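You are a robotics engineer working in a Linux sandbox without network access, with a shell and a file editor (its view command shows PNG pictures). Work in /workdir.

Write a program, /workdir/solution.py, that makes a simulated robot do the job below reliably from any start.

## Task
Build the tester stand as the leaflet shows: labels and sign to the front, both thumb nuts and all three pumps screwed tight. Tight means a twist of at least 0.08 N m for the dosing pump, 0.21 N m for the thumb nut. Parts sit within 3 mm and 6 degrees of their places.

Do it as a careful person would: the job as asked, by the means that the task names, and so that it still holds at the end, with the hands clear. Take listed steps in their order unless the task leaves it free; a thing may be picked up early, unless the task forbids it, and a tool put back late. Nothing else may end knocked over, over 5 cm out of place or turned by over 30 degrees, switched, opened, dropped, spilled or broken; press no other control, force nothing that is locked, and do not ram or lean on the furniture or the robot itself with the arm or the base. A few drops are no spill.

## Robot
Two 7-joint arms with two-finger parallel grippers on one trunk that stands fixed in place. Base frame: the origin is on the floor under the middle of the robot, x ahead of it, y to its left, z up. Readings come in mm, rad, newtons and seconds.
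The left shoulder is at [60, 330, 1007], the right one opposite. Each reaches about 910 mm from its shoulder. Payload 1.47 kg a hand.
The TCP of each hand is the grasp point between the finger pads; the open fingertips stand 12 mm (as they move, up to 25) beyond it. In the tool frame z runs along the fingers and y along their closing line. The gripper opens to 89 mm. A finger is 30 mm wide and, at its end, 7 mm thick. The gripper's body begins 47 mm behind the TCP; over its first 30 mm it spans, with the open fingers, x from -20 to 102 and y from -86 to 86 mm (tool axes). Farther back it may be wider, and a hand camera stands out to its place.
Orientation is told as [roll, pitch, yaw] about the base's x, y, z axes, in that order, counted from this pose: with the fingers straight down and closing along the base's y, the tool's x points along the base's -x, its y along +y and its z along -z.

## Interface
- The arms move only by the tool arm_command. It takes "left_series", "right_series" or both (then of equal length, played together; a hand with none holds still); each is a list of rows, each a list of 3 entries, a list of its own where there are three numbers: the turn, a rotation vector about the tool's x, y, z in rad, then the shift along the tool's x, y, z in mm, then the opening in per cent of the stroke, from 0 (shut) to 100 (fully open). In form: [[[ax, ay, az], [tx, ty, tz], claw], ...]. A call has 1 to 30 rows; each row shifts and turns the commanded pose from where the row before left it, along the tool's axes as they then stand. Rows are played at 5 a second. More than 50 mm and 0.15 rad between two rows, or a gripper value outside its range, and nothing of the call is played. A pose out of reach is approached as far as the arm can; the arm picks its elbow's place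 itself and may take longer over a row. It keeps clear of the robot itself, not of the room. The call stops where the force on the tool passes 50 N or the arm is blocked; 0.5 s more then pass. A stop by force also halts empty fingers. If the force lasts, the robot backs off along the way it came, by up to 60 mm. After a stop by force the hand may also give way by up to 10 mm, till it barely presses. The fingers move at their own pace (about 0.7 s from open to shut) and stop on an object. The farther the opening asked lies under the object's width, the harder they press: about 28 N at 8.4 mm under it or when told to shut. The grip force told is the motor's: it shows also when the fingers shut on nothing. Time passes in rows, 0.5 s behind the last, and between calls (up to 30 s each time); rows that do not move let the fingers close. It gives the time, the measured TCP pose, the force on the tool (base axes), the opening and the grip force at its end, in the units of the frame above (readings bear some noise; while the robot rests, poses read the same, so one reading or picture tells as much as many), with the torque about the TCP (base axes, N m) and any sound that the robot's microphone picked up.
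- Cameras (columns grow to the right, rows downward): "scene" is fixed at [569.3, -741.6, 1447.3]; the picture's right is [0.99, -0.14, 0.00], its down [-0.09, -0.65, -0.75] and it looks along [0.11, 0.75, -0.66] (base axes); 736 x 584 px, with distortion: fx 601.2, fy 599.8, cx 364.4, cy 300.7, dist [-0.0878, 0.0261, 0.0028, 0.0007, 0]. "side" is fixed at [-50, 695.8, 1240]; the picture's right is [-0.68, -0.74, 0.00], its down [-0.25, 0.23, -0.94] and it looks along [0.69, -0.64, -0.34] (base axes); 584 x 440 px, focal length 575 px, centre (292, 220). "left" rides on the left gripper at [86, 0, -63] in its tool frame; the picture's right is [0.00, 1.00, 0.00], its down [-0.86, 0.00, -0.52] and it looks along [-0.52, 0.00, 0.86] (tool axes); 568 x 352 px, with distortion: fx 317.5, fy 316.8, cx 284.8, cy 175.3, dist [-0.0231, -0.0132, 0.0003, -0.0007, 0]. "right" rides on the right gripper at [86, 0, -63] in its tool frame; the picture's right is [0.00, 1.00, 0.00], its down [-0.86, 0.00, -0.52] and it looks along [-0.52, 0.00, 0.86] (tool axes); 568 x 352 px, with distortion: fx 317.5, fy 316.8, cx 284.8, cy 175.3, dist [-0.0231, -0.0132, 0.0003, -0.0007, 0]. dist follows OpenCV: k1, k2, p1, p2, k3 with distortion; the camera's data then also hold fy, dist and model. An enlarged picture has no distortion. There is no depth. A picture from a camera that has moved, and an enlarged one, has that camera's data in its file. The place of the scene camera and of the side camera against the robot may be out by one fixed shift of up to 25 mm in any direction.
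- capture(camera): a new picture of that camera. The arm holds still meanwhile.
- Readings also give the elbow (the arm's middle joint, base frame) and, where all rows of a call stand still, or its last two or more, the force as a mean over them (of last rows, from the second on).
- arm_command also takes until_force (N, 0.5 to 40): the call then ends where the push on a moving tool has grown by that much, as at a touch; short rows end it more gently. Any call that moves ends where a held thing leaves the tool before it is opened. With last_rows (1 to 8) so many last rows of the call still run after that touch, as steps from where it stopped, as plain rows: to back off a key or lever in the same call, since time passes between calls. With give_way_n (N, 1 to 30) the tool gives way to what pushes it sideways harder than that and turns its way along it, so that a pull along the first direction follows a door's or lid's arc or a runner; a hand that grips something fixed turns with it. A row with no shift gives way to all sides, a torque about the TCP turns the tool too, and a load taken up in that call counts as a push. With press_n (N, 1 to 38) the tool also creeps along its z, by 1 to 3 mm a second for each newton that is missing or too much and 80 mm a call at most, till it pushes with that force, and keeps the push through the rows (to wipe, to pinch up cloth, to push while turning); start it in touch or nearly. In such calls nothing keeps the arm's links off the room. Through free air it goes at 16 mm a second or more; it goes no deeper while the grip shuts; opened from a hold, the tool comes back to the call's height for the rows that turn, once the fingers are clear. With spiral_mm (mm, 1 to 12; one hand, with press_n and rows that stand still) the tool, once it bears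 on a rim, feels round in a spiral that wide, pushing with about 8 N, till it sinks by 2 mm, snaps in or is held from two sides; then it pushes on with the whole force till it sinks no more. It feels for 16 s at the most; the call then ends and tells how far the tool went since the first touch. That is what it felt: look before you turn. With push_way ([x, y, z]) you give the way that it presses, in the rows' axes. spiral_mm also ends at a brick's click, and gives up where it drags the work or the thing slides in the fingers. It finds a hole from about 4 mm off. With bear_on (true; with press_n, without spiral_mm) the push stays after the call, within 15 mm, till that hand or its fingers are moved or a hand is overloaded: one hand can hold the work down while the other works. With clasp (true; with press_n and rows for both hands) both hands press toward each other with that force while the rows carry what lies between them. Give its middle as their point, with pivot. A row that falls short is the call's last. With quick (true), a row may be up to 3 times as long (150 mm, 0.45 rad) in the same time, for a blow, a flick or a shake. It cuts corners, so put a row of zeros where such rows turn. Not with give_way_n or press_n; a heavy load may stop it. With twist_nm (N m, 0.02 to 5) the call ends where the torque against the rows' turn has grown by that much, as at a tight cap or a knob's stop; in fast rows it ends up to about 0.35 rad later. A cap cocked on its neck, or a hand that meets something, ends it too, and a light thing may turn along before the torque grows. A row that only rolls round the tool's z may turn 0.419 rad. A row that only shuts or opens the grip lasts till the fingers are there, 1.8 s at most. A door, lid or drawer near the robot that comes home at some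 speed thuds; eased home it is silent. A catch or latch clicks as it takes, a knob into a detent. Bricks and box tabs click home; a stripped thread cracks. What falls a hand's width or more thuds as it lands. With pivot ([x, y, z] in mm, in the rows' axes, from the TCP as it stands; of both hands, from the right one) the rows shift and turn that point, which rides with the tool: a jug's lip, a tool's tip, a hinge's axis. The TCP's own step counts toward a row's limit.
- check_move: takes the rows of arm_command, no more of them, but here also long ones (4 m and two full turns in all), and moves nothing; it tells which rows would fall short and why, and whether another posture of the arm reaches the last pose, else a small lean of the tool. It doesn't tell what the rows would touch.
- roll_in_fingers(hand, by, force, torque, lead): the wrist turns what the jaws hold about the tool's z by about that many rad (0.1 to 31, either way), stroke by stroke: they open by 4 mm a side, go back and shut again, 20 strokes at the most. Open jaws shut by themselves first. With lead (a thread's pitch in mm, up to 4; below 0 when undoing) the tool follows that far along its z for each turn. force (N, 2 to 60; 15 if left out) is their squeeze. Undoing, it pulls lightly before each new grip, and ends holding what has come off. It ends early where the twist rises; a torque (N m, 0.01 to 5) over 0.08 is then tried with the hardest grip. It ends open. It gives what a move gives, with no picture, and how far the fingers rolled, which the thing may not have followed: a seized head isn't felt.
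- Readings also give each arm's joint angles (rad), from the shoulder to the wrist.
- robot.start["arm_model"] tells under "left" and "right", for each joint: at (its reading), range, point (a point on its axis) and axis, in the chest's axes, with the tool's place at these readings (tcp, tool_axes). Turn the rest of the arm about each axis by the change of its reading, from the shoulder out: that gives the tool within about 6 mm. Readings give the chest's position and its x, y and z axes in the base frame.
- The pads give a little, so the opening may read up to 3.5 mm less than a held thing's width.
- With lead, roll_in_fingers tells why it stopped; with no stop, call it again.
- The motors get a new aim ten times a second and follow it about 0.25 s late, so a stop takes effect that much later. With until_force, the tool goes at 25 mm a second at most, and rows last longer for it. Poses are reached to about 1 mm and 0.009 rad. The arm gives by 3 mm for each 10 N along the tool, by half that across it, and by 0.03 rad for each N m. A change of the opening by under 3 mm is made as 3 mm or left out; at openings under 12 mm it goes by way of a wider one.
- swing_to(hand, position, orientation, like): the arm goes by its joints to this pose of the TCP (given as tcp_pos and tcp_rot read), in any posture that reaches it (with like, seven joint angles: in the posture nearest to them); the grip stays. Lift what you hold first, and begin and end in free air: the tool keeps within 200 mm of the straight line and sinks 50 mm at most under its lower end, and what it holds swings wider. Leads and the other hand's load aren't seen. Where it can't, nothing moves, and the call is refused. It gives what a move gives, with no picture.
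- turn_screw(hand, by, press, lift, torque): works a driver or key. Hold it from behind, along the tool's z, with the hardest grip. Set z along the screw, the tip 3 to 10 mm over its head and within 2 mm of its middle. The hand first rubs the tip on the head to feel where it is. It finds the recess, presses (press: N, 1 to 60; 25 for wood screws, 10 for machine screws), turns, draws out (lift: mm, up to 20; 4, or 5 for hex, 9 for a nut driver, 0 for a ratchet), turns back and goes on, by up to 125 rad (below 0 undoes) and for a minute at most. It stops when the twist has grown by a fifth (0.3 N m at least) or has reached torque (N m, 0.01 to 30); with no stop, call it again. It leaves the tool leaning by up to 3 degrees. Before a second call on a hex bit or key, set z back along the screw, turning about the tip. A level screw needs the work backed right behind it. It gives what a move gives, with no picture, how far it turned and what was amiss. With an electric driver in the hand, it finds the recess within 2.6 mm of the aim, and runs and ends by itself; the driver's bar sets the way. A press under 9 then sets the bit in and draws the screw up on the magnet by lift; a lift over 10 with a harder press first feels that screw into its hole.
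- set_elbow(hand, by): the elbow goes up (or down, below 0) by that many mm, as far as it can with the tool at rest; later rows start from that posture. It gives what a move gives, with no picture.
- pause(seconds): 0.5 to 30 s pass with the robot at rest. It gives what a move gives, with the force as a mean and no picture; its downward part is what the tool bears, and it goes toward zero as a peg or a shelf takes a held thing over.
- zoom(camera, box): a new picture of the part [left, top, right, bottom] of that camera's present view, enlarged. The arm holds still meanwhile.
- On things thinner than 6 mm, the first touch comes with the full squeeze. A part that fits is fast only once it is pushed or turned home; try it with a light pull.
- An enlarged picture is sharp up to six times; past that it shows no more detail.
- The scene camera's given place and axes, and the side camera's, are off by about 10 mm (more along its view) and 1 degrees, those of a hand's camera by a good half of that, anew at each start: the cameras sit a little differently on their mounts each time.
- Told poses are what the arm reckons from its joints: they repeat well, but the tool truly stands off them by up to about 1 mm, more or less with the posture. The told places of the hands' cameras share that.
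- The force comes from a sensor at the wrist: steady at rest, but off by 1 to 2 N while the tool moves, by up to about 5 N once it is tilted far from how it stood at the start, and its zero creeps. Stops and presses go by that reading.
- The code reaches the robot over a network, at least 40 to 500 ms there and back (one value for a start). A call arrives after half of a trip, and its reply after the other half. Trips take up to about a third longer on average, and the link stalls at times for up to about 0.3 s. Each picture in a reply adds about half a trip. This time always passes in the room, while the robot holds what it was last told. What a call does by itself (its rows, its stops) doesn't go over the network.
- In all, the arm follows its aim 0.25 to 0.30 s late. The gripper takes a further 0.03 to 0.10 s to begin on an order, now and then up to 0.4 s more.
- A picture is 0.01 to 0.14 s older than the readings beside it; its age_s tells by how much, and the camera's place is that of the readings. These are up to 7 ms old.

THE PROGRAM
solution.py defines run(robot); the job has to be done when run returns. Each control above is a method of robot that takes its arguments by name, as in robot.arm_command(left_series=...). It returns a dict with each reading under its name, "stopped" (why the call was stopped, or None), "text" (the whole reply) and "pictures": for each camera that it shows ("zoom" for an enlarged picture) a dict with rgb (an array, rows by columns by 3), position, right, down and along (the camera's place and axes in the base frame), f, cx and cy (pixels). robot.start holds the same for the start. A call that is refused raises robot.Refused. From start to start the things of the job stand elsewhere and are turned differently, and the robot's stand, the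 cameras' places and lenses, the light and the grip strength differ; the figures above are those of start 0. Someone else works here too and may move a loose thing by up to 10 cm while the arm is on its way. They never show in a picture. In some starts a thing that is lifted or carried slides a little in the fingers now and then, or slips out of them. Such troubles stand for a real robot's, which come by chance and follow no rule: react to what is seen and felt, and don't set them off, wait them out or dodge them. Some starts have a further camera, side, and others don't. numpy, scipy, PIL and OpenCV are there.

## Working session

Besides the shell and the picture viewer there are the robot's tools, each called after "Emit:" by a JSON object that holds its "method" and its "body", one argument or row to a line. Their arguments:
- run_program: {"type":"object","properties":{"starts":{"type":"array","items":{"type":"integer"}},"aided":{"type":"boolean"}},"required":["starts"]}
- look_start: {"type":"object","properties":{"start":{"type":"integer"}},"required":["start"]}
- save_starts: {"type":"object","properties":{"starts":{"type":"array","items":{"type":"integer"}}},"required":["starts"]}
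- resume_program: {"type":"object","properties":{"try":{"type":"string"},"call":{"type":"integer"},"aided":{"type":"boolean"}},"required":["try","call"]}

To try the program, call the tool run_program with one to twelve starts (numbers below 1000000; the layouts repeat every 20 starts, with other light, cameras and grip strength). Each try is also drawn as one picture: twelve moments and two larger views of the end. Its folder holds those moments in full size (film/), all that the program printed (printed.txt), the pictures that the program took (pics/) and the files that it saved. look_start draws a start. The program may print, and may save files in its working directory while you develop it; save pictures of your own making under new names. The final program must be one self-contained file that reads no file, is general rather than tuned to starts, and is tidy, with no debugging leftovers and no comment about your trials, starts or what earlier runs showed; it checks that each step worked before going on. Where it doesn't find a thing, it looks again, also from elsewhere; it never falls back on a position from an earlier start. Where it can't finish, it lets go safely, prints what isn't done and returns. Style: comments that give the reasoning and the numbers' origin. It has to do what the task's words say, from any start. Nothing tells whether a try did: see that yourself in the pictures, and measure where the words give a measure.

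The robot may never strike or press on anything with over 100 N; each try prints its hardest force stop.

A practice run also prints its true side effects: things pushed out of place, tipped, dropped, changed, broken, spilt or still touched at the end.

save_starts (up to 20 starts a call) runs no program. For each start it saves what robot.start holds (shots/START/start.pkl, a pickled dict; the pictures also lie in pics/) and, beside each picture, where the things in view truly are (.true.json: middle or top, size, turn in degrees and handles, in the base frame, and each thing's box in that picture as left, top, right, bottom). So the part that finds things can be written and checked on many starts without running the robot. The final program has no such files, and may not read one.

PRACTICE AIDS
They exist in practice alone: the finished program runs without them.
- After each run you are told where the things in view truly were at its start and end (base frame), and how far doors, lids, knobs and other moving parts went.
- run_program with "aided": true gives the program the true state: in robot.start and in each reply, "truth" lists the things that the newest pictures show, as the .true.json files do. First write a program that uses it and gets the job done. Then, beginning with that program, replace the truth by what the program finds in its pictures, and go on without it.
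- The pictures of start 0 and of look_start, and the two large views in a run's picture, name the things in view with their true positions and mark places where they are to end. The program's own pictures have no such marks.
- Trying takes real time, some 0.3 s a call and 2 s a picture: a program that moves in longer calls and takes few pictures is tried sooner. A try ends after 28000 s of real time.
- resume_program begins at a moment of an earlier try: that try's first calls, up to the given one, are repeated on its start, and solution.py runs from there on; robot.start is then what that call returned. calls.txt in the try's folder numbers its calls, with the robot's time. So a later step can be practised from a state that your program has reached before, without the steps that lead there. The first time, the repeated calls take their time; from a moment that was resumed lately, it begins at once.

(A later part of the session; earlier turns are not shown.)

```bash
cd /workdir; dev/T 068_start145 474 490; grep -n "PRINT\|found\|plan \|LOCATE\|drag" runs/068_start145/trace.txt | tail -48 | cut -c1-230
```

```text
474 l n=1  (709.1, 71.7, 873.4; yaw 1.4, tilt 0.3) F[-1.   0.1  0.2] w=42.8
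475 l n=5  (708.4, 71.8, 944.1; yaw 1.4, tilt 0.5) F[-0.7  0.4  0.3] w=42.8
   # TIGHT dosing pump turned 727 yaw -5
476 l n=5  (593.8, 76.3, 953.8; yaw 0.1, tilt 24.2) F[-0.9 -0.2  0.4] w=88.7
477 capt l shot 67
   # check dosing pump False 0.4 -0.5 (0.4, -0.2, -0.5; yaw 0.0, tilt 0.1)
478 l n=30  (678.9, 94.0, 966.0; yaw -140.7, tilt 14.8) F[-1.3  0.5  0.1] w=88.7
479 l n=10  (705.5, 100.1, 969.6; yaw -75.0, tilt 13.9) F[-1.2 -0.1  0.1] w=88.7
480 capt l shot 68
   # nozzle 0.2 0.91
   # ==== STEP sign call 480
   # plan sign left grip (0.0, -44.2, 181.8; yaw 90.0, tilt 50.0) tool (770.0, 246.6, 926.6; yaw 89.9, tilt 50.0) to (756.3, -0.3, 752.8; yaw 0.1, tilt 0.0) (756.4, -44.5, 934.6; yaw 90.1, t
481 l n=30  (769.7, 245.9, 997.1; yaw 89.7, tilt 49.7) F[-1.   0.   0.1] w=88.7
482 capt l shot 69
483 l n=1  (769.6, 245.9, 997.2; yaw 89.8, tilt 49.6) F[-1.   0.   0.1] w=16.3
484 l n=2  (770.3, 245.5, 981.4; yaw 89.8, tilt 49.4) F[-1.2  0.3 -0.1] w=16.3
485 l n=15 {'until_force': 4.0} (773.2, 246.2, 927.1; yaw 89.5, tilt 50.0) F[-0.9  0.1 -0.1] w=16.3
486 l n=1  (770.9, 246.0, 926.7; yaw 89.9, tilt 50.0) F[-4.8  0.4  0.6] w=4.4
487 l n=9 {'until_force': 12.0} (769.2, 245.1, 955.9; yaw 89.2, tilt 49.9) F[-1.3  0.2 -0.5] w=4.0
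488 l n=15  (765.8, 169.3, 968.5; yaw 89.4, tilt 48.9) F[-0.9 -0.1  0. ] w=0.0 STOP row 5 (left hand): the held thing left the tool; the commanded pose is now the measured one
   # PRINT trouble: the left hand stopped: row 5 (left hand): the held thing left the tool; the commanded pose is now the measured one
489 l n=2  (765.8, 169.3, 968.6; yaw 89.4, tilt 48.9) F[-1.  -0.1  0.1] w=0.0
490 l n=1  (765.8, 169.3, 968.6; yaw 89.4, tilt 48.9) F[-0.9 -0.1  0.1] w=16.0
   # ==== LOCATE 1 sign call 490 shot 70
993:   # ==== LOCATE 4 sign call 532 shot 80
1039:   # found sign (939.1, 257.9, 744.0; yaw 16.2, tilt 80.3) [-0.9 -0.3  0.2]
1040:   # drag left (833.7, 231.1, 782.4; yaw 180.0, tilt 40.0) [ 0. 50.  0.]
1048:   # ==== LOCATE 5 sign call 542 shot 81
1095:   # found sign (943.3, 276.8, 740.5; yaw 179.7, tilt 79.0) [-1.   0.   0.2]
1096:   # drag left (834.5, 277.4, 781.1; yaw 180.0, tilt 40.0) [ -0. -50.   0.]
1104:   # PRINT trouble: the sign does not get any nearer to its place
1107:   # ==== LOCATE 6 sign call 554 shot 82
1155:   # found sign (939.8, 251.2, 743.0; yaw -168.3, tilt 79.8) [-1.  -0.2  0.2]
1156:   # drag left (832.8, 231.6, 782.2; yaw 180.0, tilt 40.0) [ 0. 50.  0.]
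1164:   # ==== LOCATE 7 sign call 564 shot 83
1210:   # found sign (944.0, 277.9, 740.5; yaw 179.5, tilt 79.1) [-1.   0.   0.2]
1211:   # drag left (835.1, 278.7, 781.0; yaw 180.0, tilt 40.0) [ -0. -50.   0.]
1219:   # ==== LOCATE 8 sign call 574 shot 84
1267:   # found sign (944.1, 245.3, 742.5; yaw 8.6, tilt 79.7) [-1.  -0.2  0.2]
1268:   # drag left (836.1, 231.0, 782.0; yaw 180.0, tilt 40.0) [ 0. 50.  0.]
1276:   # ==== LOCATE 9 sign call 584 shot 85
1324:   # found sign (947.5, 279.7, 740.5; yaw 179.6, tilt 79.2) [-1.   0.   0.2]
1325:   # drag left (838.6, 280.4, 780.7; yaw 180.0, tilt 40.0) [ -0. -50.   0.]
1333:   # ==== LOCATE 10 sign call 594 shot 86
1381:   # found sign (947.0, 241.1, 741.9; yaw -173.6, tilt 79.7) [-1.  -0.1  0.2]
1382:   # drag left (838.5, 230.5, 781.2; yaw 180.0, tilt 40.0) [ 0. 50.  0.]
1390:   # PRINT trouble: the sign does not get any nearer to its place
1393:   # ==== LOCATE 11 sign call 606 shot 87
1439:   # found sign (949.3, 278.5, 740.5; yaw 179.7, tilt 79.3) [-1.   0.   0.2]
1440:   # PRINT trouble: no hand can bring the sign from where it is to its place
1441:   # ==== LOCATE 12 sign call 609 shot 88
1488:   # found sign (948.5, 277.6, 740.5; yaw -0.1, tilt 79.2) [-1.   0.   0.2]
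1489:   # drag left (839.6, 277.9, 780.8; yaw 180.0, tilt 40.0) [ -0. -50.   0.]
1497:   # ==== LOCATE 13 sign call 618 shot 89
1546:   # found sign (948.9, 236.8, 740.5; yaw -176.6, tilt 79.3) [-1.  -0.1  0.2]
1547:   # PRINT trouble: no hand can bring the sign from where it is to its place
1548:   # ==== LOCATE 14 sign call 621 shot 90
1593:   # found sign (949.4, 236.7, 741.1; yaw -176.6, tilt 79.3) [-1.  -0.1  0.2]
1594:   # PRINT trouble: no hand can bring the sign from where it is to its place
1595:   # ==== LOCATE 15 sign call 623 shot 91
1640:   # found sign (949.0, 236.7, 740.9; yaw 3.4, tilt 79.2) [-1.  -0.1  0.2]
1641:   # PRINT trouble: no hand can bring the sign from where it is to its place
1642:   # ==== LOCATE 16 sign call 625 shot 92
1687:   # found sign (949.1, 237.0, 740.9; yaw -176.6, tilt 79.3) [-1.  -0.1  0.2]
1688:   # PRINT trouble: no hand can bring the sign from where it is to its place
1689:   # ==== LOCATE 17 sign call 627 shot 93
1734:   # found sign (949.3, 237.0, 740.9; yaw -176.6, tilt 79.3) [-1.  -0.1  0.2]
1735:   # PRINT trouble: no hand can bring the sign from where it is to its place
1736:   # ==== LOCATE 18 sign call 629 shot 94
1781:   # found sign (949.1, 237.0, 740.9; yaw -176.6, tilt 79.2) [-1.  -0.1  0.2]
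1782:   # PRINT trouble: no hand can bring the sign from where it is to its place
1783:   # PRINT Given up: the sign could not be fitted. Not done: sign.
```

View /workdir/runs/068_start145/film.png

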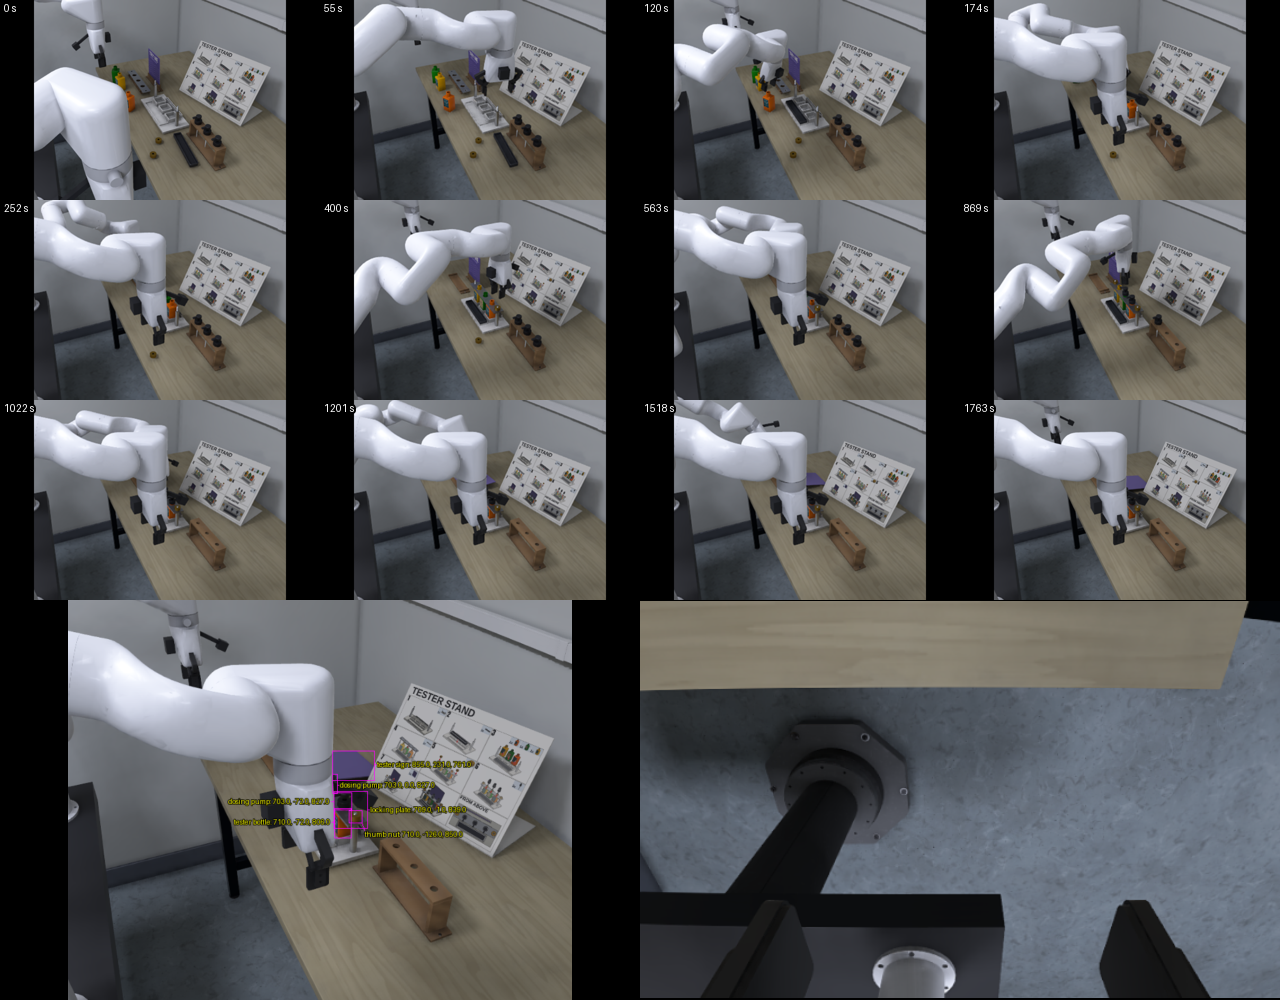

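```bash
cd /workdir; dev/T 068_start142 176 196 m; grep -n "found\|PRINT" runs/068_start142/trace.txt | cut -c1-160; echo; dev/T 068_start145 180 194 m;  grep -n "found\|PRINT" runs/068_start145/trace.txt | head -3| cut -c1-160
```

```text
176 r n=2  (709.7, -126.6, 874.7; yaw -12.9, tilt 0.3) F[0.2 0.5 0.4] M[-0.1   0.04 -0.02] w=38.3
177 r n=1  (709.7, -126.5, 874.7; yaw -12.9, tilt 0.2) F[0.2 0.6 0.6] M[-0.09  0.03 -0.02] w=26.1
178 r n=17 {'press_n': 4.0, 'twist_nm': 0.2} (710.7, -126.6, 873.0; yaw -161.9, tilt 0.2) F[-0.7  1.   0.2] M[-0.2   0.08 -0.15] w=26.1 STOP row 10 (right hand): the torque grew by the amoun
179 r n=2  (711.0, -126.6, 873.1; yaw -163.6, tilt 0.1) F[1.2 1.4 0.4] M[-0.21  0.01  0.25] w=26.1
180 r n=2  (711.0, -126.6, 873.2; yaw -165.7, tilt 0.1) F[ 0.9  0.8 -1.9] M[ 0.06 -0.03  0.23] w=26.1
181 r n=2  (711.0, -126.6, 873.2; yaw -167.5, tilt 0.1) F[-0.8 -0.2 -2.4] M[-0.07  0.07  0.4 ] w=26.1
182 r n=2  (711.1, -126.7, 873.5; yaw -170.1, tilt 0.1) F[-0.1  0.2 -2.5] M[-0.19  0.04  0.39] w=26.4
   # stroke thumb nut (11.1, -125.8, 100.2; yaw -35.0, tilt 0.2) 2195 True
183 r n=1  (711.7, -126.5, 873.2; yaw -170.7, tilt 0.2) F[0.3 0.1 0.6] M[-0.04  0.05 -0.02] w=38.9
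184 r n=5  (711.5, -126.5, 943.6; yaw -170.7, tilt 0.3) F[0.3 0.1 0.7] M[-0.04  0.06 -0.01] w=38.9
   # TIGHT thumb nut turned 2195 yaw -35
185 r n=24  (597.7, -120.9, 981.8; yaw -0.0, tilt 24.0) F[ 0.6 -0.1 -0.4] M[-0.01  0.05  0.  ] w=88.4
186 capt r shot 28
   # check thumb nut False 0.6 0.1 (0.2, 0.6, -0.0; yaw -0.0, tilt 0.2)
   # ==== STEP thumb nut call 186
   # plan thumb nut left grip (0.0, 0.0, 29.4; yaw 180.0, tilt 0.0) tool (542.3, -121.9, 769.2; yaw -180.0, tilt 0.0) to (709.3, 123.9, 849.7; yaw 0.1, tilt 0.0) (709.3, 123.9, 879.1; yaw -1
187 r n=26  (479.3, -399.6, 1022.8; yaw -180.0, tilt 0.3) F[0.5 0.3 0.4] M[-0.07  0.08 -0.01] w=88.4
188 l n=14  (541.7, -122.0, 838.8; yaw 179.9, tilt 0.2) F[0.3 0.  0.6] M[0.   0.05 0.01] w=88.7
189 capt l shot 29
190 l n=1  (542.1, -121.2, 838.9; yaw 179.8, tilt 0.2) F[ 0.  -0.2  0.1] M[0.01 0.01 0.01] w=38.3
191 l n=2  (541.0, -121.6, 824.7; yaw -179.6, tilt 0.3) F[ 0.  -0.3  0.6] M[0.03 0.   0.  ] w=38.3
192 l n=15 {'until_force': 4.0} (540.5, -121.8, 768.7; yaw 179.8, tilt 0.3) F[-0.1 -0.4  0.7] M[0.06 0.   0.  ] w=38.3
193 l n=1  (540.5, -121.8, 768.9; yaw 179.8, tilt 0.3) F[ 0.1 -0.2  0.6] M[0.03 0.02 0.01] w=14.5
   # PRINT trouble: the fingers shut to 14.5 mm on the thumb nut
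194 l n=1  (540.5, -121.8, 768.9; yaw 179.8, tilt 0.3) F[ 0.  -0.4  0.7] M[0.05 0.02 0.  ] w=38.3
195 l n=6  (539.9, -121.5, 839.1; yaw 179.8, tilt 0.2) F[ 0.  -0.3  0.4] M[0.04 0.01 0.  ] w=38.3
   # ==== LOCATE 0 thumb nut call 195 shot 30
196 l n=25  (416.8, -116.8, 994.0; yaw -0.1, tilt 3.8) F[ 0.1 -0.5  0.3] M[0.06 0.04 0.01] w=88.7
299:   # PRINT trouble: the fingers shut to 14.5 mm on the thumb nut
398:   # found thumb nut (554.6, -198.2, 740.3; yaw -59.4, tilt 0.0) [ 0. -0.  1.]
948:   # PRINT The stand is built.

180 r n=17 {'press_n': 4.0, 'twist_nm': 0.2} (709.3, -126.3, 873.2; yaw -159.8, tilt 0.1) F[-0.3 -0.6 -0.1] M[ 0.11 -0.09 -0.27] w=26.0 STOP row 10 (right hand): the torque grew by the amoun
181 r n=2  (709.3, -126.2, 873.2; yaw -161.1, tilt 0.1) F[-0.5 -0.9  0.6] M[-0.09 -0.03  0.33] w=26.0
182 r n=2  (709.4, -126.2, 873.2; yaw -163.1, tilt 0.0) F[ 0.  -1.   0.1] M[ 0.14 -0.06  0.37] w=26.0
   # stroke thumb nut (10.3, -125.3, 100.9; yaw -28.5, tilt 0.0) 2188 True
183 r n=1  (709.3, -126.1, 873.2; yaw -163.9, tilt 0.0) F[-0.1  0.  -0.1] M[ 0.   -0.02  0.  ] w=38.4
184 r n=5  (708.6, -125.7, 943.8; yaw -163.9, tilt 0.1) F[-0.1 -0.5 -0.3] M[ 0.06 -0.01  0.01] w=38.4
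   # TIGHT thumb nut turned 2188 yaw -29
185 r n=24  (602.3, -129.3, 984.9; yaw -0.1, tilt 24.1) F[-0.4  0.1 -0.1] M[-0.01 -0.07  0.  ] w=88.7
186 capt r shot 29
   # check thumb nut False 0.3 0.4 (0.0, 0.3, 0.4; yaw -0.0, tilt 0.1)
   # ==== STEP thumb nut call 186
   # plan thumb nut left grip (-4.9, 4.9, 37.2; yaw 135.0, tilt 45.0) tool (589.0, -179.0, 776.0; yaw 135.0, tilt 45.0) to (709.2, 124.6, 849.1; yaw 0.1, tilt 0.0) (704.3, 129.5, 886.3; yaw 
187 r n=26  (480.2, -399.6, 1022.2; yaw 179.9, tilt 0.4) F[-0.1  0.  -0.1] M[ 0.   -0.01  0.  ] w=88.7
188 l n=15  (588.3, -178.9, 845.9; yaw 135.1, tilt 45.0) F[-0.7  0.1  0.4] M[ 0.02 -0.05  0.09] w=88.3
189 capt l shot 30
190 l n=1  (588.6, -178.5, 845.8; yaw 135.1, tilt 45.0) F[-0.7  0.1  0.5] M[ 0.02 -0.04  0.08] w=38.8
191 l n=2  (588.9, -177.5, 831.0; yaw 135.1, tilt 45.1) F[-0.7  0.2  0.4] M[ 0.   -0.05  0.05] w=38.8
192 l n=15 {'until_force': 4.0} (588.8, -177.5, 775.0; yaw 134.6, tilt 45.0) F[-0.4  0.5 -0.3] M[-0.08 -0.07  0.03] w=38.8
193 l n=1  (588.9, -177.5, 775.3; yaw 134.6, tilt 44.8) F[-0.9  0.   0.6] M[ 0.05 -0.03  0.1 ] w=14.8
   # PRINT trouble: the fingers shut to 14.8 mm on the thumb nut
194 l n=1  (588.9, -177.5, 775.3; yaw 134.6, tilt 44.8) F[-0.8  0.   0.7] M[ 0.05 -0.02  0.09] w=38.8
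306:   # PRINT trouble: the fingers shut to 14.8 mm on the thumb nut
404:   # found thumb nut (613.3, -231.5, 739.9; yaw 174.9, tilt 0.0) [-0.  0.  1.]
807:   # PRINT trouble: the left hand stopped: stopped in row 5 (left hand): the held thing left the tool; the commanded pose is now the measured one
```

```bash
cd /workdir; dev/T 068_start148 26 58; grep -n "found\|PRINT\|check drip" runs/068_start148/trace.txt | cut -c1-160; echo; grep -n "found\|PRINT" runs/068_start144/trace.txt | cut -c1-160; for s in 140 141 142 143 144 145 146 147 148 149 150 151; do echo $s $(grep -c "TIGHT dosing" runs/068_start$s/trace.txt) lean $(grep "# lean" runs/068_start$s/trace.txt | awk '{print $3}' | tr '\n' ' '); done
```

```text
26 capt l shot 10
   # face_label ('green bottle', (571.0, 421.8, 740.1; yaw -21.0, tilt 0.0)) True 
   # face_label ('orange bottle', (605.9, 198.0, 740.1; yaw 11.1, tilt 0.0)) True 
   # ==== STEP drip tray call 26
   # plan drip tray right grip (-17.0, 32.0, 32.5; yaw -90.0, tilt 0.0) tool (622.0, -230.3, 772.6; yaw -98.7, tilt 0.0) to (658.5, -0.5, 754.1; yaw -0.0, tilt 0.0) (641.6, 31.5, 786.6; yaw 
27 l n=22  (480.1, 399.8, 1022.4; yaw 179.8, tilt 0.0) F[0.1 0.  0. ] w=88.9
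28 r n=12  (622.1, -230.7, 840.5; yaw -98.7, tilt 0.2) F[-0.1 -0.1  0. ] w=88.9
29 capt r shot 11
30 r n=1  (621.8, -230.9, 840.7; yaw -98.7, tilt 0.2) F[-0.2 -0.3 -0.1] w=14.7
31 r n=2  (620.1, -230.4, 826.4; yaw -98.7, tilt 0.2) F[-0.3 -0.1  0.1] w=14.7
32 r n=15 {'until_force': 4.0} (620.2, -228.7, 772.9; yaw -98.7, tilt 0.2) F[0.  0.  0.1] w=14.7
33 r n=1  (620.6, -228.8, 771.9; yaw -98.8, tilt 0.2) F[-0.2 -0.4  0.1] w=2.8
34 r n=5 {'until_force': 12.0} (620.3, -229.5, 786.1; yaw -98.7, tilt 0.4) F[-0.2 -0.4 -0.5] w=2.8
35 r n=15  (640.8, 31.7, 821.9; yaw -89.9, tilt 0.2) F[-0.2 -0.5 -0.4] w=2.8
36 capt r shot 12
37 l n=29  (453.9, 61.8, 908.7; yaw -19.7, tilt 40.7) F[0.1 0.1 0.2] w=88.9
38 capt l shot 13
39 l n=29  (480.8, 399.4, 1022.5; yaw 179.7, tilt 0.2) F[ 0.3 -0.1  0.3] w=88.9
   # sight ('drip tray', (-31.8, 16.5, 31.4; yaw -90.0, tilt 0.1)) None 
40 r n=3  (641.9, 31.4, 794.3; yaw -89.9, tilt 0.2) F[-0.2 -0.2 -0.4] w=2.8
41 r n=2  (642.6, 30.0, 794.2; yaw -90.4, tilt 0.5) F[-0.3 -0.2 -0.4] w=2.8
42 r n=2  (641.4, 30.2, 795.1; yaw -89.9, tilt 0.2) F[-0.1 -0.4 -0.4] w=2.8
43 r n=2  (642.1, 30.4, 794.7; yaw -89.9, tilt 0.1) F[-0.3 -0.4 -0.5] w=2.8
44 r n=5 {'until_force': 4.0} (642.8, 31.2, 788.0; yaw -90.2, tilt 0.8) F[-0.1 -0.3 -0.4] w=2.8 STOP row 5 (right hand): touch
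45 r n=2  (643.0, 30.9, 790.4; yaw -90.3, tilt 0.9) F[-0.2 -0.3 -0.5] w=2.8
46 r n=5 {'until_force': 4.0} (642.4, 31.0, 787.7; yaw -90.2, tilt 0.7) F[ 0.  -0.2  0.1] w=2.8 STOP row 5 (right hand): touch
   # short drip tray 2.5
47 r n=1  (642.5, 31.2, 787.6; yaw -90.2, tilt 0.7) F[-0.1 -0.3 -0.1] w=14.7
48 r n=5  (642.9, 31.4, 857.6; yaw -90.2, tilt 0.7) F[-0.3 -0.3 -0.1] w=14.7
49 r n=14  (537.6, 3.6, 894.4; yaw -0.0, tilt 24.1) F[-0.1 -0.4  0. ] w=88.5
50 capt r shot 14
   # check drip tray False 1.7 6.6 (0.8, -1.9, 2.7; yaw -1.9, tilt 2.3)
51 r n=30  (555.0, -49.9, 894.6; yaw 136.7, tilt 24.2) F[-0.5 -0.4 -0.3] w=88.5
52 r n=14  (563.5, -74.1, 895.3; yaw 39.9, tilt 23.9) F[-0.1 -0.4  0. ] w=88.5
53 capt r shot 15
   # check drip tray False 1.6 6.9 (0.2, -1.9, 3.1; yaw -1.2, tilt 2.2)
54 r n=30  (568.0, 48.1, 894.4; yaw -98.9, tilt 23.2) F[-0.2 -0.4 -0.3] w=88.5
55 r n=9  (569.3, 80.9, 894.6; yaw -39.8, tilt 24.0) F[-0.2 -0.1 -0.2] w=88.5
56 capt r shot 16
   # check drip tray False 1.6 6.7 (-0.3, -1.9, 3.1; yaw -0.8, tilt 2.1)
   # PRINT trouble: the drip tray is not in its seat
57 r n=6  (570.6, 81.1, 964.3; yaw -40.0, tilt 24.0) F[-0.1 -0.3 -0.1] w=88.5
   # plan drip tray right grip (-17.0, -32.0, 32.5; yaw 90.0, tilt 0.0) tool (640.7, -33.2, 791.8; yaw 89.2, tilt 2.1) to (658.6, -0.7, 755.2; yaw 0.0, tilt 0.0) (641.6, -32.7, 787.6; yaw 90
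58 r n=30  (638.5, -29.8, 865.4; yaw 96.8, tilt 1.1) F[ 0.2 -0.4  0. ] w=88.5
95:   # check drip tray False 1.7 6.6 (0.8, -1.9, 2.7; yaw -1.9, tilt 2.3)
101:   # check drip tray False 1.6 6.9 (0.2, -1.9, 3.1; yaw -1.2, tilt 2.2)
107:   # check drip tray False 1.6 6.7 (-0.3, -1.9, 3.1; yaw -0.8, tilt 2.1)
108:   # PRINT trouble: the drip tray is not in its seat
140:   # check drip tray False 1.5 0.1 (1.4, -0.4, -0.1; yaw -0.1, tilt 0.1)
796:   # PRINT The stand is built.

62:   # PRINT trouble: the fingers met something above the drip tray
134:   # found drip tray (659.3, -352.2, 740.3; yaw -178.8, tilt 0.3) [0. 0. 1.]
980:   # PRINT The stand is built.
140 3 lean -5.4 -0.4
141 3 lean 0.0
142 4 lean -5.4 4.6 -5.4 4.6 -5.4 -0.4
143 4 lean -1.2
144 4 lean -2.9 5.0 -5.0 5.0 4.1 -5.0 5.0 2.1 -5.0 -2.9 5.0 0.0
145 3 lean
146 4 lean -0.4
147 3 lean -5.4 4.6 4.6 -5.4 4.6 -5.4 4.6 -5.4 -2.5 4.6 -5.4 -0.4
148 3 lean -5.0 4.6 -0.4
149 3 lean -5.0 -5.0 -0.4
150 4 lean -5.0 -2.9 -1.2
151 3 lean -5.4 4.6 -0.4
```

```bash
cd /workdir; for d in runs/0[3-6]*; do f=$d/printed.txt; [ -f $f ] || continue; if grep -q HARNESS $f || grep -qi "harness" $f; then continue; fi; n=$(grep -c "left the tool" $f); g=$(grep -i "given up\|GAVE UP\|All parts are in" $f | cut -c1-110); b=$(grep -c "is built" $f); echo "$(basename $d) drops=$n built=$b $g"; done | awk '{r=substr($1,1,3); n[r]++; if($3=="built=1")b[r]++; if($2!="drops=0"||$3!="built=1") print} END{for(k in n) print "RUN",k,n[k],b[k]}' | sort | cut -c1-150 | tail -90
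```

```text
044_start74 drops=0 built=0 
044_start75 drops=0 built=0 
044_start76 drops=0 built=0 
044_start77 drops=2 built=0 
044_start78 drops=0 built=0 
044_start79 drops=0 built=0 
044_start80 drops=1 built=0 
044_start81 drops=3 built=0 GAVE UP the thumb nut could not be fitted
044_start82 drops=0 built=0 
044_start83 drops=0 built=0 
045_start83 drops=0 built=0 
046_start77 drops=0 built=0 [523] Given up: the dosing pump could not be fitted. Not done: dosing pump, dosing pump, sign.
046_start81 drops=0 built=0 [637] Given up: the dosing pump could not be fitted. Not done: dosing pump, sign.
047_start72 drops=0 built=0 
048_start72 drops=0 built=0 
052_start125 drops=1 built=1 
052_start128 drops=1 built=1 
052_start129 drops=2 built=1 
052_start130 drops=0 built=0 Given up: the green bottle could not be fitted. Not done: green bottle, locking plate, thumb nut, thumb nut, d
053_start122 drops=1 built=1 
053_start127 drops=1 built=1 
054_start130 drops=0 built=0 
055_start130 drops=0 built=0 
056_start130 drops=0 built=0 
057_start130 drops=0 built=0 
058_start130 drops=0 built=0 
059_start0 drops=0 built=0 GAVE UP the fingers met something above the dosing pump
059_start1 drops=0 built=0 
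059_start2 drops=0 built=0 
059_start25 drops=0 built=0 GAVE UP the fingers met something above the dosing pump
059_start26 drops=0 built=0 
059_start27 drops=0 built=0 
059_start28 drops=0 built=0 
059_start29 drops=0 built=0 
059_start3 drops=0 built=0 
059_start4 drops=0 built=0 GAVE UP the fingers met something above the dosing pump
060_start0 drops=0 built=0 
060_start1 drops=0 built=0 
060_start2 drops=0 built=0 GAVE UP the fingers met something above the dosing pump
060_start25 drops=0 built=0 
060_start26 drops=0 built=0 
060_start27 drops=0 built=0 
060_start28 drops=0 built=0 
060_start29 drops=0 built=0 
060_start3 drops=0 built=0 GAVE UP the fingers met something above the dosing pump
060_start4 drops=0 built=0 GAVE UP the nozzle of the dosing pump can't be made out
061_start0 drops=0 built=0 
061_start1 drops=0 built=0 
061_start2 drops=0 built=0 
061_start3 drops=0 built=0 
062_start0 drops=0 built=0 
062_start1 drops=0 built=0 
062_start2 drops=0 built=0 
062_start3 drops=0 built=0 
065_start1 drops=0 built=0 
066_start1 drops=0 built=0 
068_start145 drops=1 built=0 [631] Given up: the sign could not be fitted. Not done: sign.
RUN 030 1 
RUN 031 1 
RUN 032 4 
RUN 033 12 
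RUN 034 1 
RUN 035 1 
RUN 036 1 
RUN 037 1 
RUN 038 1 
RUN 039 1 
RUN 040 1 
RUN 041 1 
RUN 042 1 
RUN 043 12 
RUN 044 12 
RUN 045 1 
RUN 046 4 2
RUN 047 1 
RUN 048 1 
RUN 052 12 11
RUN 053 4 4
RUN 054 1 
RUN 055 1 
RUN 056 1 
RUN 057 1 
RUN 058 1 
RUN 059 10 
RUN 060 10 
RUN 061 4 
RUN 062 4 
RUN 065 1 
RUN 066 1 
RUN 068 12 11
```

```bash
cd /workdir; cat dev/h3.py; sed -n 1,60p dev/h1.py
```

```text
# practice harness: let go of carried parts at random points, to exercise the recovery
import random
_DROPS = {}
_PLAN = dict(P={'dosing pump': .7})
_travel = Scene.travel
def _travel2(self, hand, goal):
    part = hand.load
    if part and not _DROPS:
        random.seed(repr(self.bottles['green'].home) + repr(hand.mount.p))
    if part and part not in _DROPS:
        p = [v for k, v in _PLAN['P'].items() if k in part.name]
        _DROPS[part] = bool(p) and random.random() < p[0]
    if not (part and _DROPS[part]):
        return _travel(self, hand, goal)
    _DROPS[part] = False
    cmd = hand.robot.arm_command
    class R:
        Refused = hand.robot.Refused
        def __getattr__(s, n): return getattr(real, n)
        def arm_command(s, **k):
            rows = k[hand.name + '_series']; i = random.randrange(max(1, len(rows) - 2)); claw = rows[0][2]
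            hand.robot = real
            cmd(**{hand.name + '_series': rows[:i] + [[a, b, 100] for a, b, _ in rows[i:i + 2]]})
            cmd(**{hand.name + '_series': [[[0, 0, 0], [0, 0, 0], 100]] * 3})
            r = dict(cmd(**{hand.name + '_series': [[[0, 0, 0], [0, 0, 0], claw]]}))
            r['stopped'] = 'HARNESS drop at %s' % np.round(r[hand.name + '_tcp_pos'])
            return r
    real = hand.robot; hand.robot = R()
    try: return _travel(self, hand, goal)
    finally: hand.robot = real
Scene.travel = _travel2
_loc = Scene.locate
def _loc2(self, part):
    _loc(self, part); _print('[%d] found' % _N[0], part.name, part.pose, np.round(part.pose.R[:, 2], 1))
Scene.locate = _loc2
_steps = Job.steps
def _only_in(self, pump, seats):
    seat = self.insert(pump, seats, pump.thread.start)
    self.let_go(pump, self.base, seat.up(pump.thread.start))
    self.check(pump); _print('[%d] in; nozzle' % _N[0], round(self.nozzle(pump)), 'seat', round(seat.yaw))
def _steps2(self):
    S = list(_steps(self))
    return S[1:5] + [(p, functools.partial(_only_in, self), s) for p, _, s in S[7:10]]
Job.steps = _steps2
import time as _tm
_T0=_tm.time(); TRIES=5
_view0=Scene.view
def _view(self,*a):
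    if _tm.time()-_T0>1000: raise Hopeless('harness wall time')
    return _view0(self,*a)
Scene.view=_view

# practice harness: let go of carried parts at random points, to exercise the recovery
import random
_DROPS = {}
_PLAN = dict(P={'drip tray': .4, 'bottle': .35, 'locking plate': .8, 'thumb nut': .8}, STEPS=7, FIRST=0)
_travel = Scene.travel
def _travel2(self, hand, goal):
    part = hand.load
    if part and not _DROPS:
        random.seed(repr(self.bottles['green'].home) + repr(hand.mount.p))
    if part and part not in _DROPS:
        p = [v for k, v in _PLAN['P'].items() if k in part.name]
        _DROPS[part] = bool(p) and random.random() < p[0]
    if not (part and _DROPS[part]):
        return _travel(self, hand, goal)
    _DROPS[part] = False
    cmd = hand.robot.arm_command
    class R:
        Refused = hand.robot.Refused
        def __getattr__(s, n): return getattr(real, n)
        def arm_command(s, **k):
            rows = k[hand.name + '_series']; i = random.randrange(max(1, len(rows) - 2)); claw = rows[0][2]
            hand.robot = real
            cmd(**{hand.name + '_series': rows[:i] + [[a, b, 100] for a, b, _ in rows[i:i + 2]]})
            cmd(**{hand.name + '_series': [[[0, 0, 0], [0, 0, 0], 100]] * 3})
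            r = dict(cmd(**{hand.name + '_series': [[[0, 0, 0], [0, 0, 0], claw]]}))
            r['stopped'] = 'HARNESS drop at %s' % np.round(r[hand.name + '_tcp_pos'])
            return r
    real = hand.robot; hand.robot = R()
    try: return _travel(self, hand, goal)
    finally: hand.robot = real
Scene.travel = _travel2
_steps = Job.steps
Job.steps = lambda self: list(_steps(self))[:_PLAN['STEPS']]
_loc = Scene.locate
def _loc2(self, part):
    _loc(self, part); _print('[%d] found' % _N[0], part.name, part.pose, np.round(part.pose.R[:, 2], 1))
Scene.locate = _loc2
```

```bash
cd /workdir; cat src/b_vision.py
```

```text
# --------------------------------------------------------------------------------------------
# Pictures and solids
# --------------------------------------------------------------------------------------------

class Shot:
    """One picture of a hand camera, with the tool's pose and the opening when it was taken."""

    def __init__(self, picture, hand):
        self.hand, self.tool, self.width = hand, hand.pose, hand.width
        self.rgb = picture["rgb"].astype(np.float32)
        self.size = vec(self.rgb.shape[1], self.rgb.shape[0])
        self.focal = vec(picture["f"], picture.get("fy", picture["f"]))
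        self.centre = vec(picture["cx"], picture["cy"])
        self.dist = np.array(picture.get("dist", np.zeros(5)), float)

    @property
    def camera(self):
        return self.tool @ self.hand.mount

    def pixels(self, points):
        """Pixels of points given in the camera's frame."""
        k1, k2, p1, p2, k3 = self.dist
        depth = np.maximum(points[..., 2], 1.0)
        x, y = points[..., 0] / depth, points[..., 1] / depth
        r2 = np.minimum(x * x + y * y, 1.5)      # the lens polynomial folds over far outside the picture
        k = 1 + r2 * (k1 + r2 * (k2 + r2 * k3))
        bent = [x * k + 2 * p1 * x * y + p2 * (r2 + 2 * x * x), y * k + p1 * (r2 + 2 * y * y) + 2 * p2 * x * y]
        return np.stack(bent, -1) * self.focal + self.centre

    def project(self, points):
        return self.pixels(self.camera.inv(points))

    def within(self, uv, margin=2):
        return ((uv >= margin) & (uv <= self.size - 1 - margin)).all(-1)

    def rays(self, uv):
        """Unit directions (base frame) through pixels."""
        uv = np.asarray(uv, float)
        ray = np.concatenate([(uv - self.centre) / self.focal, np.ones(uv.shape[:-1] + (1,))], -1)
        for _ in range(3):
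            ray[..., :2] += (uv - self.pixels(ray)) / self.focal
        return unit(ray @ self.camera.R.T)

    def on_level(self, uv, z):
        """Where the rays through pixels meet the height z."""
        ray, eye = self.rays(uv), self.camera.p
        return eye + ray * ((z - eye[2]) / np.minimum(ray[..., 2:], -1e-3))


def sample(image, uv):
    """Bilinear values of an image at an array of pixels of any shape."""
    flat = uv.reshape(-1, 2).astype(np.float32)
    padded = np.zeros((-(-max(len(flat), 1) // 1000) * 1000, 2), np.float32)
    padded[:len(flat)] = flat
    out = cv2.remap(image, padded.reshape(-1, 1000, 2), None, cv2.INTER_LINEAR, borderMode=cv2.BORDER_REPLICATE)
    return out.reshape((-1,) + image.shape[2:])[:len(flat)].reshape(uv.shape[:-1] + image.shape[2:])


class Box:
    """A block along its model's axes. `own` is 1 where it has the model's colour, 0 for a label."""

    def __init__(self, xs, ys, zs, rounding=0.0, own=1, drawn=True):
        self.lo, self.hi = np.sort(np.array([xs, ys, zs], float), axis=1).T
        self.rounding, self.own, self.drawn = rounding, own, drawn

    def hit(self, eye, rays):
        """Distance along each ray (inf for a miss), and the upward part of the face that it meets."""
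        rays = np.where(np.abs(rays) < 1e-9, 1e-9, rays)
        a, b = (self.lo - eye) / rays, (self.hi - eye) / rays
        near = np.minimum(a, b)
        t = near.max(1)
        met = (t < np.maximum(a, b).min(1)) & (t > 0)
        return np.where(met, t, np.inf), (near.argmax(1) == 2) * -np.sign(rays[:, 2])

    def distance(self, points):
        d = np.maximum(self.lo - points, points - self.hi)
        return np.linalg.norm(np.maximum(d, 0), axis=-1) + np.minimum(d.max(-1), 0)

    def edges(self, eye, step):
        """Points on the sharp edges, their tangents, and where the rounded edges appear from the eye."""
        out, r = [], self.rounding
        for along in range(3):
            i, j = (along + 1) % 3, (along + 2) % 3
            length = self.hi[along] - self.lo[along] - 2 * r - 2
            if length < 1:
                continue
            n = max(1, round(length / step))
            for si in (-1, 1):
                for sj in (-1, 1):
                    p = np.zeros((n, 3))
                    p[:, along] = self.lo[along] + r + 1 + (np.arange(n) + 0.5) / n * length
                    p[:, i], p[:, j] = (self.hi if si > 0 else self.lo)[i], (self.hi if sj > 0 else self.lo)[j]
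                    faces = int(si * (eye[i] - p[0, i]) > 0) + int(sj * (eye[j] - p[0, j]) > 0)
                    if faces == 0:
                        continue
                    tangent, corner = np.eye(3)[along], si * np.eye(3)[i] + sj * np.eye(3)[j]
                    way = unit(corner if faces == 2 else np.cross(tangent, eye - p[0]))
                    out.append((p, np.tile(tangent, (n, 1)), p + r * (way * np.sign(way @ corner) - corner)))
        return out


class Rod:
    """A cylinder along its model's z. A hole or a mouth is a very flat one with own = 0."""

    def __init__(self, x, y, radius, zs, rounding=0.0, own=1, drawn=True):
        self.mid, self.radius, self.zs = vec(x, y, 0), radius, zs
        self.lo, self.hi = vec(x - radius, y - radius, zs[0]), vec(x + radius, y + radius, zs[1])
        self.rounding, self.own, self.drawn = rounding, own, drawn

    def hit(self, eye, rays):
        o, flat = (eye - self.mid)[:2], rays[:, :2]
        a, b = (flat * flat).sum(1) + 1e-12, flat @ o
        square = b * b - a * (o @ o - self.radius ** 2)
        root = np.sqrt(np.maximum(square, 0))
        rise = np.where(np.abs(rays[:, 2]) < 1e-9, 1e-9, rays[:, 2])
        za, zb = (self.zs[0] - eye[2]) / rise, (self.zs[1] - eye[2]) / rise
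        side, cap = (-b - root) / a, np.minimum(za, zb)
        t = np.maximum(side, cap)
        met = (square > 0) & (t < np.minimum((root - b) / a, np.maximum(za, zb))) & (t > 0)
        return np.where(met, t, np.inf), (cap > side) * -np.sign(rise)

    def distance(self, points):
        d = np.stack([np.linalg.norm((points - self.mid)[..., :2], axis=-1) - self.radius,
                      np.maximum(self.zs[0] - points[..., 2], points[..., 2] - self.zs[1])], -1)
        return np.linalg.norm(np.maximum(d, 0), axis=-1) + np.minimum(d.max(-1), 0)

    def edges(self, eye, step):
        out, r = [], self.rounding
        angles = np.linspace(0, 2 * np.pi, max(20, int(2 * np.pi * self.radius / step)), endpoint=False)
        radial = np.stack([np.cos(angles), np.sin(angles), 0 * angles], 1)
        tangent = np.cross(EZ, radial)
        height = self.zs[1] - self.zs[0]
        for z, sign in ((self.zs[1], 1), (self.zs[0], -1))[:2 if height > 1 else 1]:
            p = self.mid + radial * self.radius + EZ * z
            corner = radial + sign * EZ
            both = (((eye - p) * radial).sum(1) > 0) & (sign * (eye[2] - z) > 0)
            way = unit(np.where(both[:, None], corner, np.cross(tangent, eye - p)))
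            out.append((p, tangent, p + r * (way * np.sign((way * corner).sum(1))[:, None] - corner)))
        o = (eye - self.mid)[:2]
        if np.linalg.norm(o) > self.radius + 1 and height > 2 * r + 3:
            n = max(2, round(height / step))
            zs = self.zs[0] + r + 1 + (np.arange(n) + 0.5) / n * (height - 2 * r - 2)
            for sign in (-1, 1):
                a = math.atan2(o[1], o[0]) + sign * math.acos(self.radius / np.linalg.norm(o))
                p = self.mid + self.radius * vec(math.cos(a), math.sin(a), 0) + zs[:, None] * EZ
                out.append((p, np.tile(EZ, (n, 1)), p))
        return out


class Thing:
    """A model (solids, and a tone that is high on its colour) at a pose.

    The pose is in the robot's frame, or in that of its `holder`: a hand, or the stand's base. With
    `creases` the edges between its own faces count too: light comes from above, so tops are brighter.
    """

    shiny = False

    def __init__(self, name, solids, tone=None, pose=None, step=3.0, creases=False, holder=None):
        self.name, self.solids, self.tone, self.pose = name, solids, tone, pose
        self.bulk = solids      # what is in the way of rays and fingers, where that is less than its outline holds
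        self.step, self.creases, self.holder = step, creases, holder
        self.lo = np.min([s.lo for s in solids], 0)
        self.hi = np.max([s.hi for s in solids], 0)
        self.middle = (self.lo + self.hi) / 2
        self.corners = self.middle + (self.hi - self.lo) / 2 * grid(*[(1, 1)] * 3)

    def place(self, shot=None):
        """The pose in the robot's frame, now or when the shot was taken."""
        if self.holder is None:
            return self.pose
        return (shot.tool if shot is not None and shot.hand is self.holder else self.holder.pose) @ self.pose

    def glare(self, rgb):
        """From 0 to 1, how far the light has bleached it, if it is of metal."""
        return self.shiny * np.clip((rgb[..., :2].min(-1) - 215) / 35, 0, 1)

    def shade(self, rgb):
        """What is higher inside the thing than outside at its edges."""
        return self.tone(rgb) + self.glare(rgb)

    def hit(self, eye, rays):
        """Distance, upward part and `own` of what rays in the model's frame meet first."""
        t, up, own = np.full(len(rays), np.inf), np.zeros(len(rays)), np.zeros(len(rays))
        for solid in self.bulk:
            ts, ups = solid.hit(eye, rays)
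            nearer = ts < t
            t[nearer], up[nearer], own[nearer] = ts[nearer], ups[nearer], solid.own
        return t, up, own

    def distance(self, points):
        local = self.place().inv(points)
        return np.min([s.distance(local) for s in self.bulk], 0)


def hidden(shot, points, others):
    """Which points (base frame) lie behind one of the other things in this shot."""
    out = np.zeros(len(points), bool)
    for other in others:
        back = other.place(shot).inv
        eye = back(shot.camera.p)
        way = back(points) - eye
        near = np.isfinite(Box(*zip(other.lo, other.hi)).hit(eye, unit(way))[0]) | \
            ((eye > other.lo) & (eye < other.hi)).all()
        if near.any():
            out[near] |= other.hit(eye, unit(way[near]))[0] < np.linalg.norm(way[near], axis=1) - 1.0
    return out


# --------------------------------------------------------------------------------------------
# Fitting models to the edges in pictures
# --------------------------------------------------------------------------------------------

def brightness(rgb):
    return rgb.mean(-1)


class Outline:
    """The edges that a thing should show in a shot: model points, and image normals to the duller side."""

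    def __init__(self, shot, thing, others, creases=True):
        self.shot, self.thing = shot, thing
        place = thing.place(shot)
        eye = place.inv(shot.camera.p)
        pieces = [e for s in thing.solids if s.drawn for e in s.edges(eye, thing.step)]
        sharp, tangent, points = (np.concatenate(a) for a in zip(*pieces))
        reach = np.linalg.norm(sharp - eye, axis=1)
        across = unit(np.cross(tangent, sharp - eye))
        # Two rays, a hair to either side of each edge, tell whether it shows and which side is which.
        (ta, upa, owna), (tb, upb, ownb) = (thing.hit(eye, unit(sharp + s * 0.15 * across - eye)) for s in (1, -1))
        shows = np.abs(np.minimum(ta, tb) - reach) < 2.0
        side = owna - ownb
        self.crease = side == 0
        if creases and thing.creases:
            higher = np.where(np.isfinite(ta + tb) & (upa > 0), np.clip(np.minimum(tb, 1e6) - np.minimum(ta, 1e6), -9, 9), 0)
            side = np.where(self.crease, np.where(upa != upb, np.sign(upa - upb), np.fix(higher / 4)), side)
        across = across * -np.sign(side)[:, None]
        uv = shot.project(place(points))
        along = shot.project(place(points + 0.5 * tangent)) - uv
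        normal = unit(along[:, ::-1] * vec(1, -1))
        normal *= np.sign(((shot.project(place(points + across)) - uv) * normal).sum(1))[:, None]
        keep = shows & (side != 0) & shot.within(uv, 4) & (shot.camera.inv(place(points))[:, 2] > 25)
        # Nor does an edge show behind another thing, or in front of one of the same colour.
        alike = [other for other in others if other.tone is thing.tone]
        for beside, beyond, things in ((-1.5, -2, others), (1.5, -2, others), (1.5, 400, alike)):
            if keep.any():
                probes = points[keep] + beside * across[keep]
                keep[keep] = ~hidden(shot, place(probes + beyond * unit(probes - eye)), things)
        self.points, self.normal, self.crease = points[keep], normal[keep], self.crease[keep]
        self.scale = shot.focal[0] / reach[keep]        # px to a mm

    def pixels(self):
        return self.shot.project(self.thing.place(self.shot)(self.points))

    def slopes(self, uv, reach):
        """Offsets (px) along each normal, and how steeply the colour changes there in the expected way."""
        offsets = np.arange(-reach - 2.5, reach + 2.6, 0.5)
        lines = uv[:, None] + offsets[:, None] * self.normal[:, None]
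        sideways = (self.normal[:, ::-1] * vec(1, -1))[:, None]
        colour = sum(sample(self.shot.rgb, lines + s * sideways) for s in (-1.2, 0, 1.2)) / 3
        tone = np.where(self.crease[:, None], brightness(colour), self.thing.shade(colour))

        def slope(a):
            return (a[:, :-4] + a[:, 1:-3] - a[:, 3:-1] - a[:, 4:]) / 3

        return offsets[2:-2], np.linalg.norm(slope(colour), axis=-1) * (slope(tone) > 0)

    def match(self, reach):
        """Find each edge in the picture within `reach` px; strong and near ones are preferred."""
        uv = self.pixels()
        offsets, slope = self.slopes(uv, reach)
        left, mid, right = slope[:, :-2], slope[:, 1:-1], slope[:, 2:]
        peak = (mid >= left) & (mid > right) & (mid > 3.0)        # 3 grey levels a pixel is above the grain
        score = peak * np.minimum(mid, 40) * np.exp(-0.7 * (offsets[1:-1] / reach) ** 2)
        rows, best = np.arange(len(uv)), score.argmax(1)
        a, b, c = left[rows, best], mid[rows, best], right[rows, best]
        shift = offsets[1:-1][best] + 0.25 * (a - c) / np.minimum(a - 2 * b + c, -1e-6)
        self.weight = (score[rows, best] > 0) * np.minimum(b / 12, 1.0)
        self.found = uv + self.normal * np.where(self.weight > 0, shift, 0)[:, None]

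    def misfit(self):
        return ((self.pixels() - self.found) * self.normal).sum(1)


def jaws(hand, width):
    return Thing("fingers", finger_solids(width), dark, Pose(), 2.0, holder=hand)


def fingers(shot):
    """The jaws as they stood in a shot."""
    return jaws(shot.hand, shot.width)


class Free:
    """A pose that a fit may change: obj.attr, with a standard deviation (mm, degrees) for each freedom."""

    def __init__(self, obj, attr, spread):
        self.obj, self.attr, self.first = obj, attr, getattr(obj, attr)
        self.spread = np.r_[spread[:3], np.radians(spread[3:])]
        self.axes = np.flatnonzero(self.spread)
        self.values = np.zeros(len(self.axes))

    def set(self, values):
        self.values, d = values, np.zeros(6)
        d[self.axes] = values * self.spread[self.axes]
        setattr(self.obj, self.attr, self.first.nudged(d))


def solve(outlines, frees, cuts):
    """Gauss-Newton steps that move the free poses onto matched edges; misfits over `cut` px are ignored."""
    def misfits():
        return np.concatenate([o.misfit() for o in outlines])

    trust = np.concatenate([o.weight for o in outlines])
    for cut in cuts:
        error, columns = misfits(), []
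        for free in frees:
            values = free.values
            for probe in np.eye(len(values)) * 0.01:
                free.set(values + probe)
                columns.append((misfits() - error) / 0.01)
            free.set(values)
        jacobian, x = np.array(columns).T, np.concatenate([f.values for f in frees])
        # Neighbouring edge points err alike, so each counts as if it were good to 1.5 px only.
        weight = trust * np.clip(1 - (error / cut) ** 2, 0, 1) ** 2 / 1.5 ** 2
        x = x - np.linalg.solve(jacobian.T @ (jacobian * weight[:, None]) + np.eye(len(x)),
                                jacobian.T @ (weight * error) + x)
        for free, values in zip(frees, np.split(x, np.cumsum([len(f.axes) for f in frees]))):
            free.set(values)


def outlines_of(pairs, others, creases=True):
    out = []
    for shot, thing in pairs:
        around = [o for o in others if o is not thing] + ([] if thing.name == "fingers" else [fingers(shot)])
        around += [jaws(h, h.width) for h in {o.holder for o in others} - {None, shot.hand} if not isinstance(h, Thing)]
        out.append(Outline(shot, thing, around, creases))
    return [o for o in out if len(o.points)]


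def fit(pairs, frees, others, reaches):
    """Match and solve in turn for pairs of (shot, thing), with search widths (px) from coarse to fine."""
    outlines = []
    for reach in reaches:
        outlines = outlines_of(pairs, others, creases=reach <= 3)
        if not outlines:
            break
        for outline in outlines:
            outline.match(reach)
        solve(outlines, frees, [1.6 * reach, 0.8 * reach])
    return outlines


def grid(*spans):
    """All combinations of (half width, step) ranges, as rows."""
    axes = [np.arange(-round(half / step), round(half / step) + 1) * step for half, step in spans]
    return np.stack(np.meshgrid(*axes, indexing="ij"), -1).reshape(-1, len(spans))


def search(shots, thing, poses, shifts, others, blur=1.3):
    """Put the thing at the best of all poses x shifts, judged by the edges that it would have there.

    The pictures are blurred by about half a step of the shifts, so that no edge falls between two.
    """
    best, best_pose = -1.0, poses[0]
    slopes = {}
    for shot in shots:
        smooth = cv2.GaussianBlur(shot.rgb, (0, 0), blur)
        layers = np.dstack([smooth, thing.shade(smooth)]).astype(np.float32) * blur
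        slopes[shot] = np.gradient(layers, axis=1), np.gradient(layers, axis=0)
    for pose in poses:
        thing.pose, total, count = pose, np.zeros(len(shifts)), 10
        for o in outlines_of([(s, thing) for s in shots], others, creases=False):
            pick = slice(None, None, len(o.points) // 150 + 1)
            place, normal = thing.place(o.shot), o.normal[pick]
            uv = o.shot.project(place(o.points[pick]) + (shifts @ (place.R @ pose.R.T).T)[:, None])
            slope = sum(sample(slopes[o.shot][k], uv) * normal[:, k, None] for k in (0, 1))
            strength = np.minimum(np.linalg.norm(slope[..., :3], axis=-1) / 16, 1) * (slope[..., 3] < 0)
            total, count = total + (strength * o.shot.within(uv)).sum(1), count + len(normal)
        if total.max() / count > best:
            best, best_pose = total.max() / count, pose.shifted(shifts[total.argmax()])
    thing.pose = best_pose
    return best


def agreement(outlines):
    """The share of the expected edge points that were found where the model has them, to 1.3 px or 0.5 mm."""
    good = [(o.weight > 0) & (np.abs(o.misfit()) < np.maximum(1.3, 0.5 * o.scale)) for o in outlines]
    return float(np.concatenate(good).mean()) if sum(map(len, good)) >= 15 else 0.0
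```

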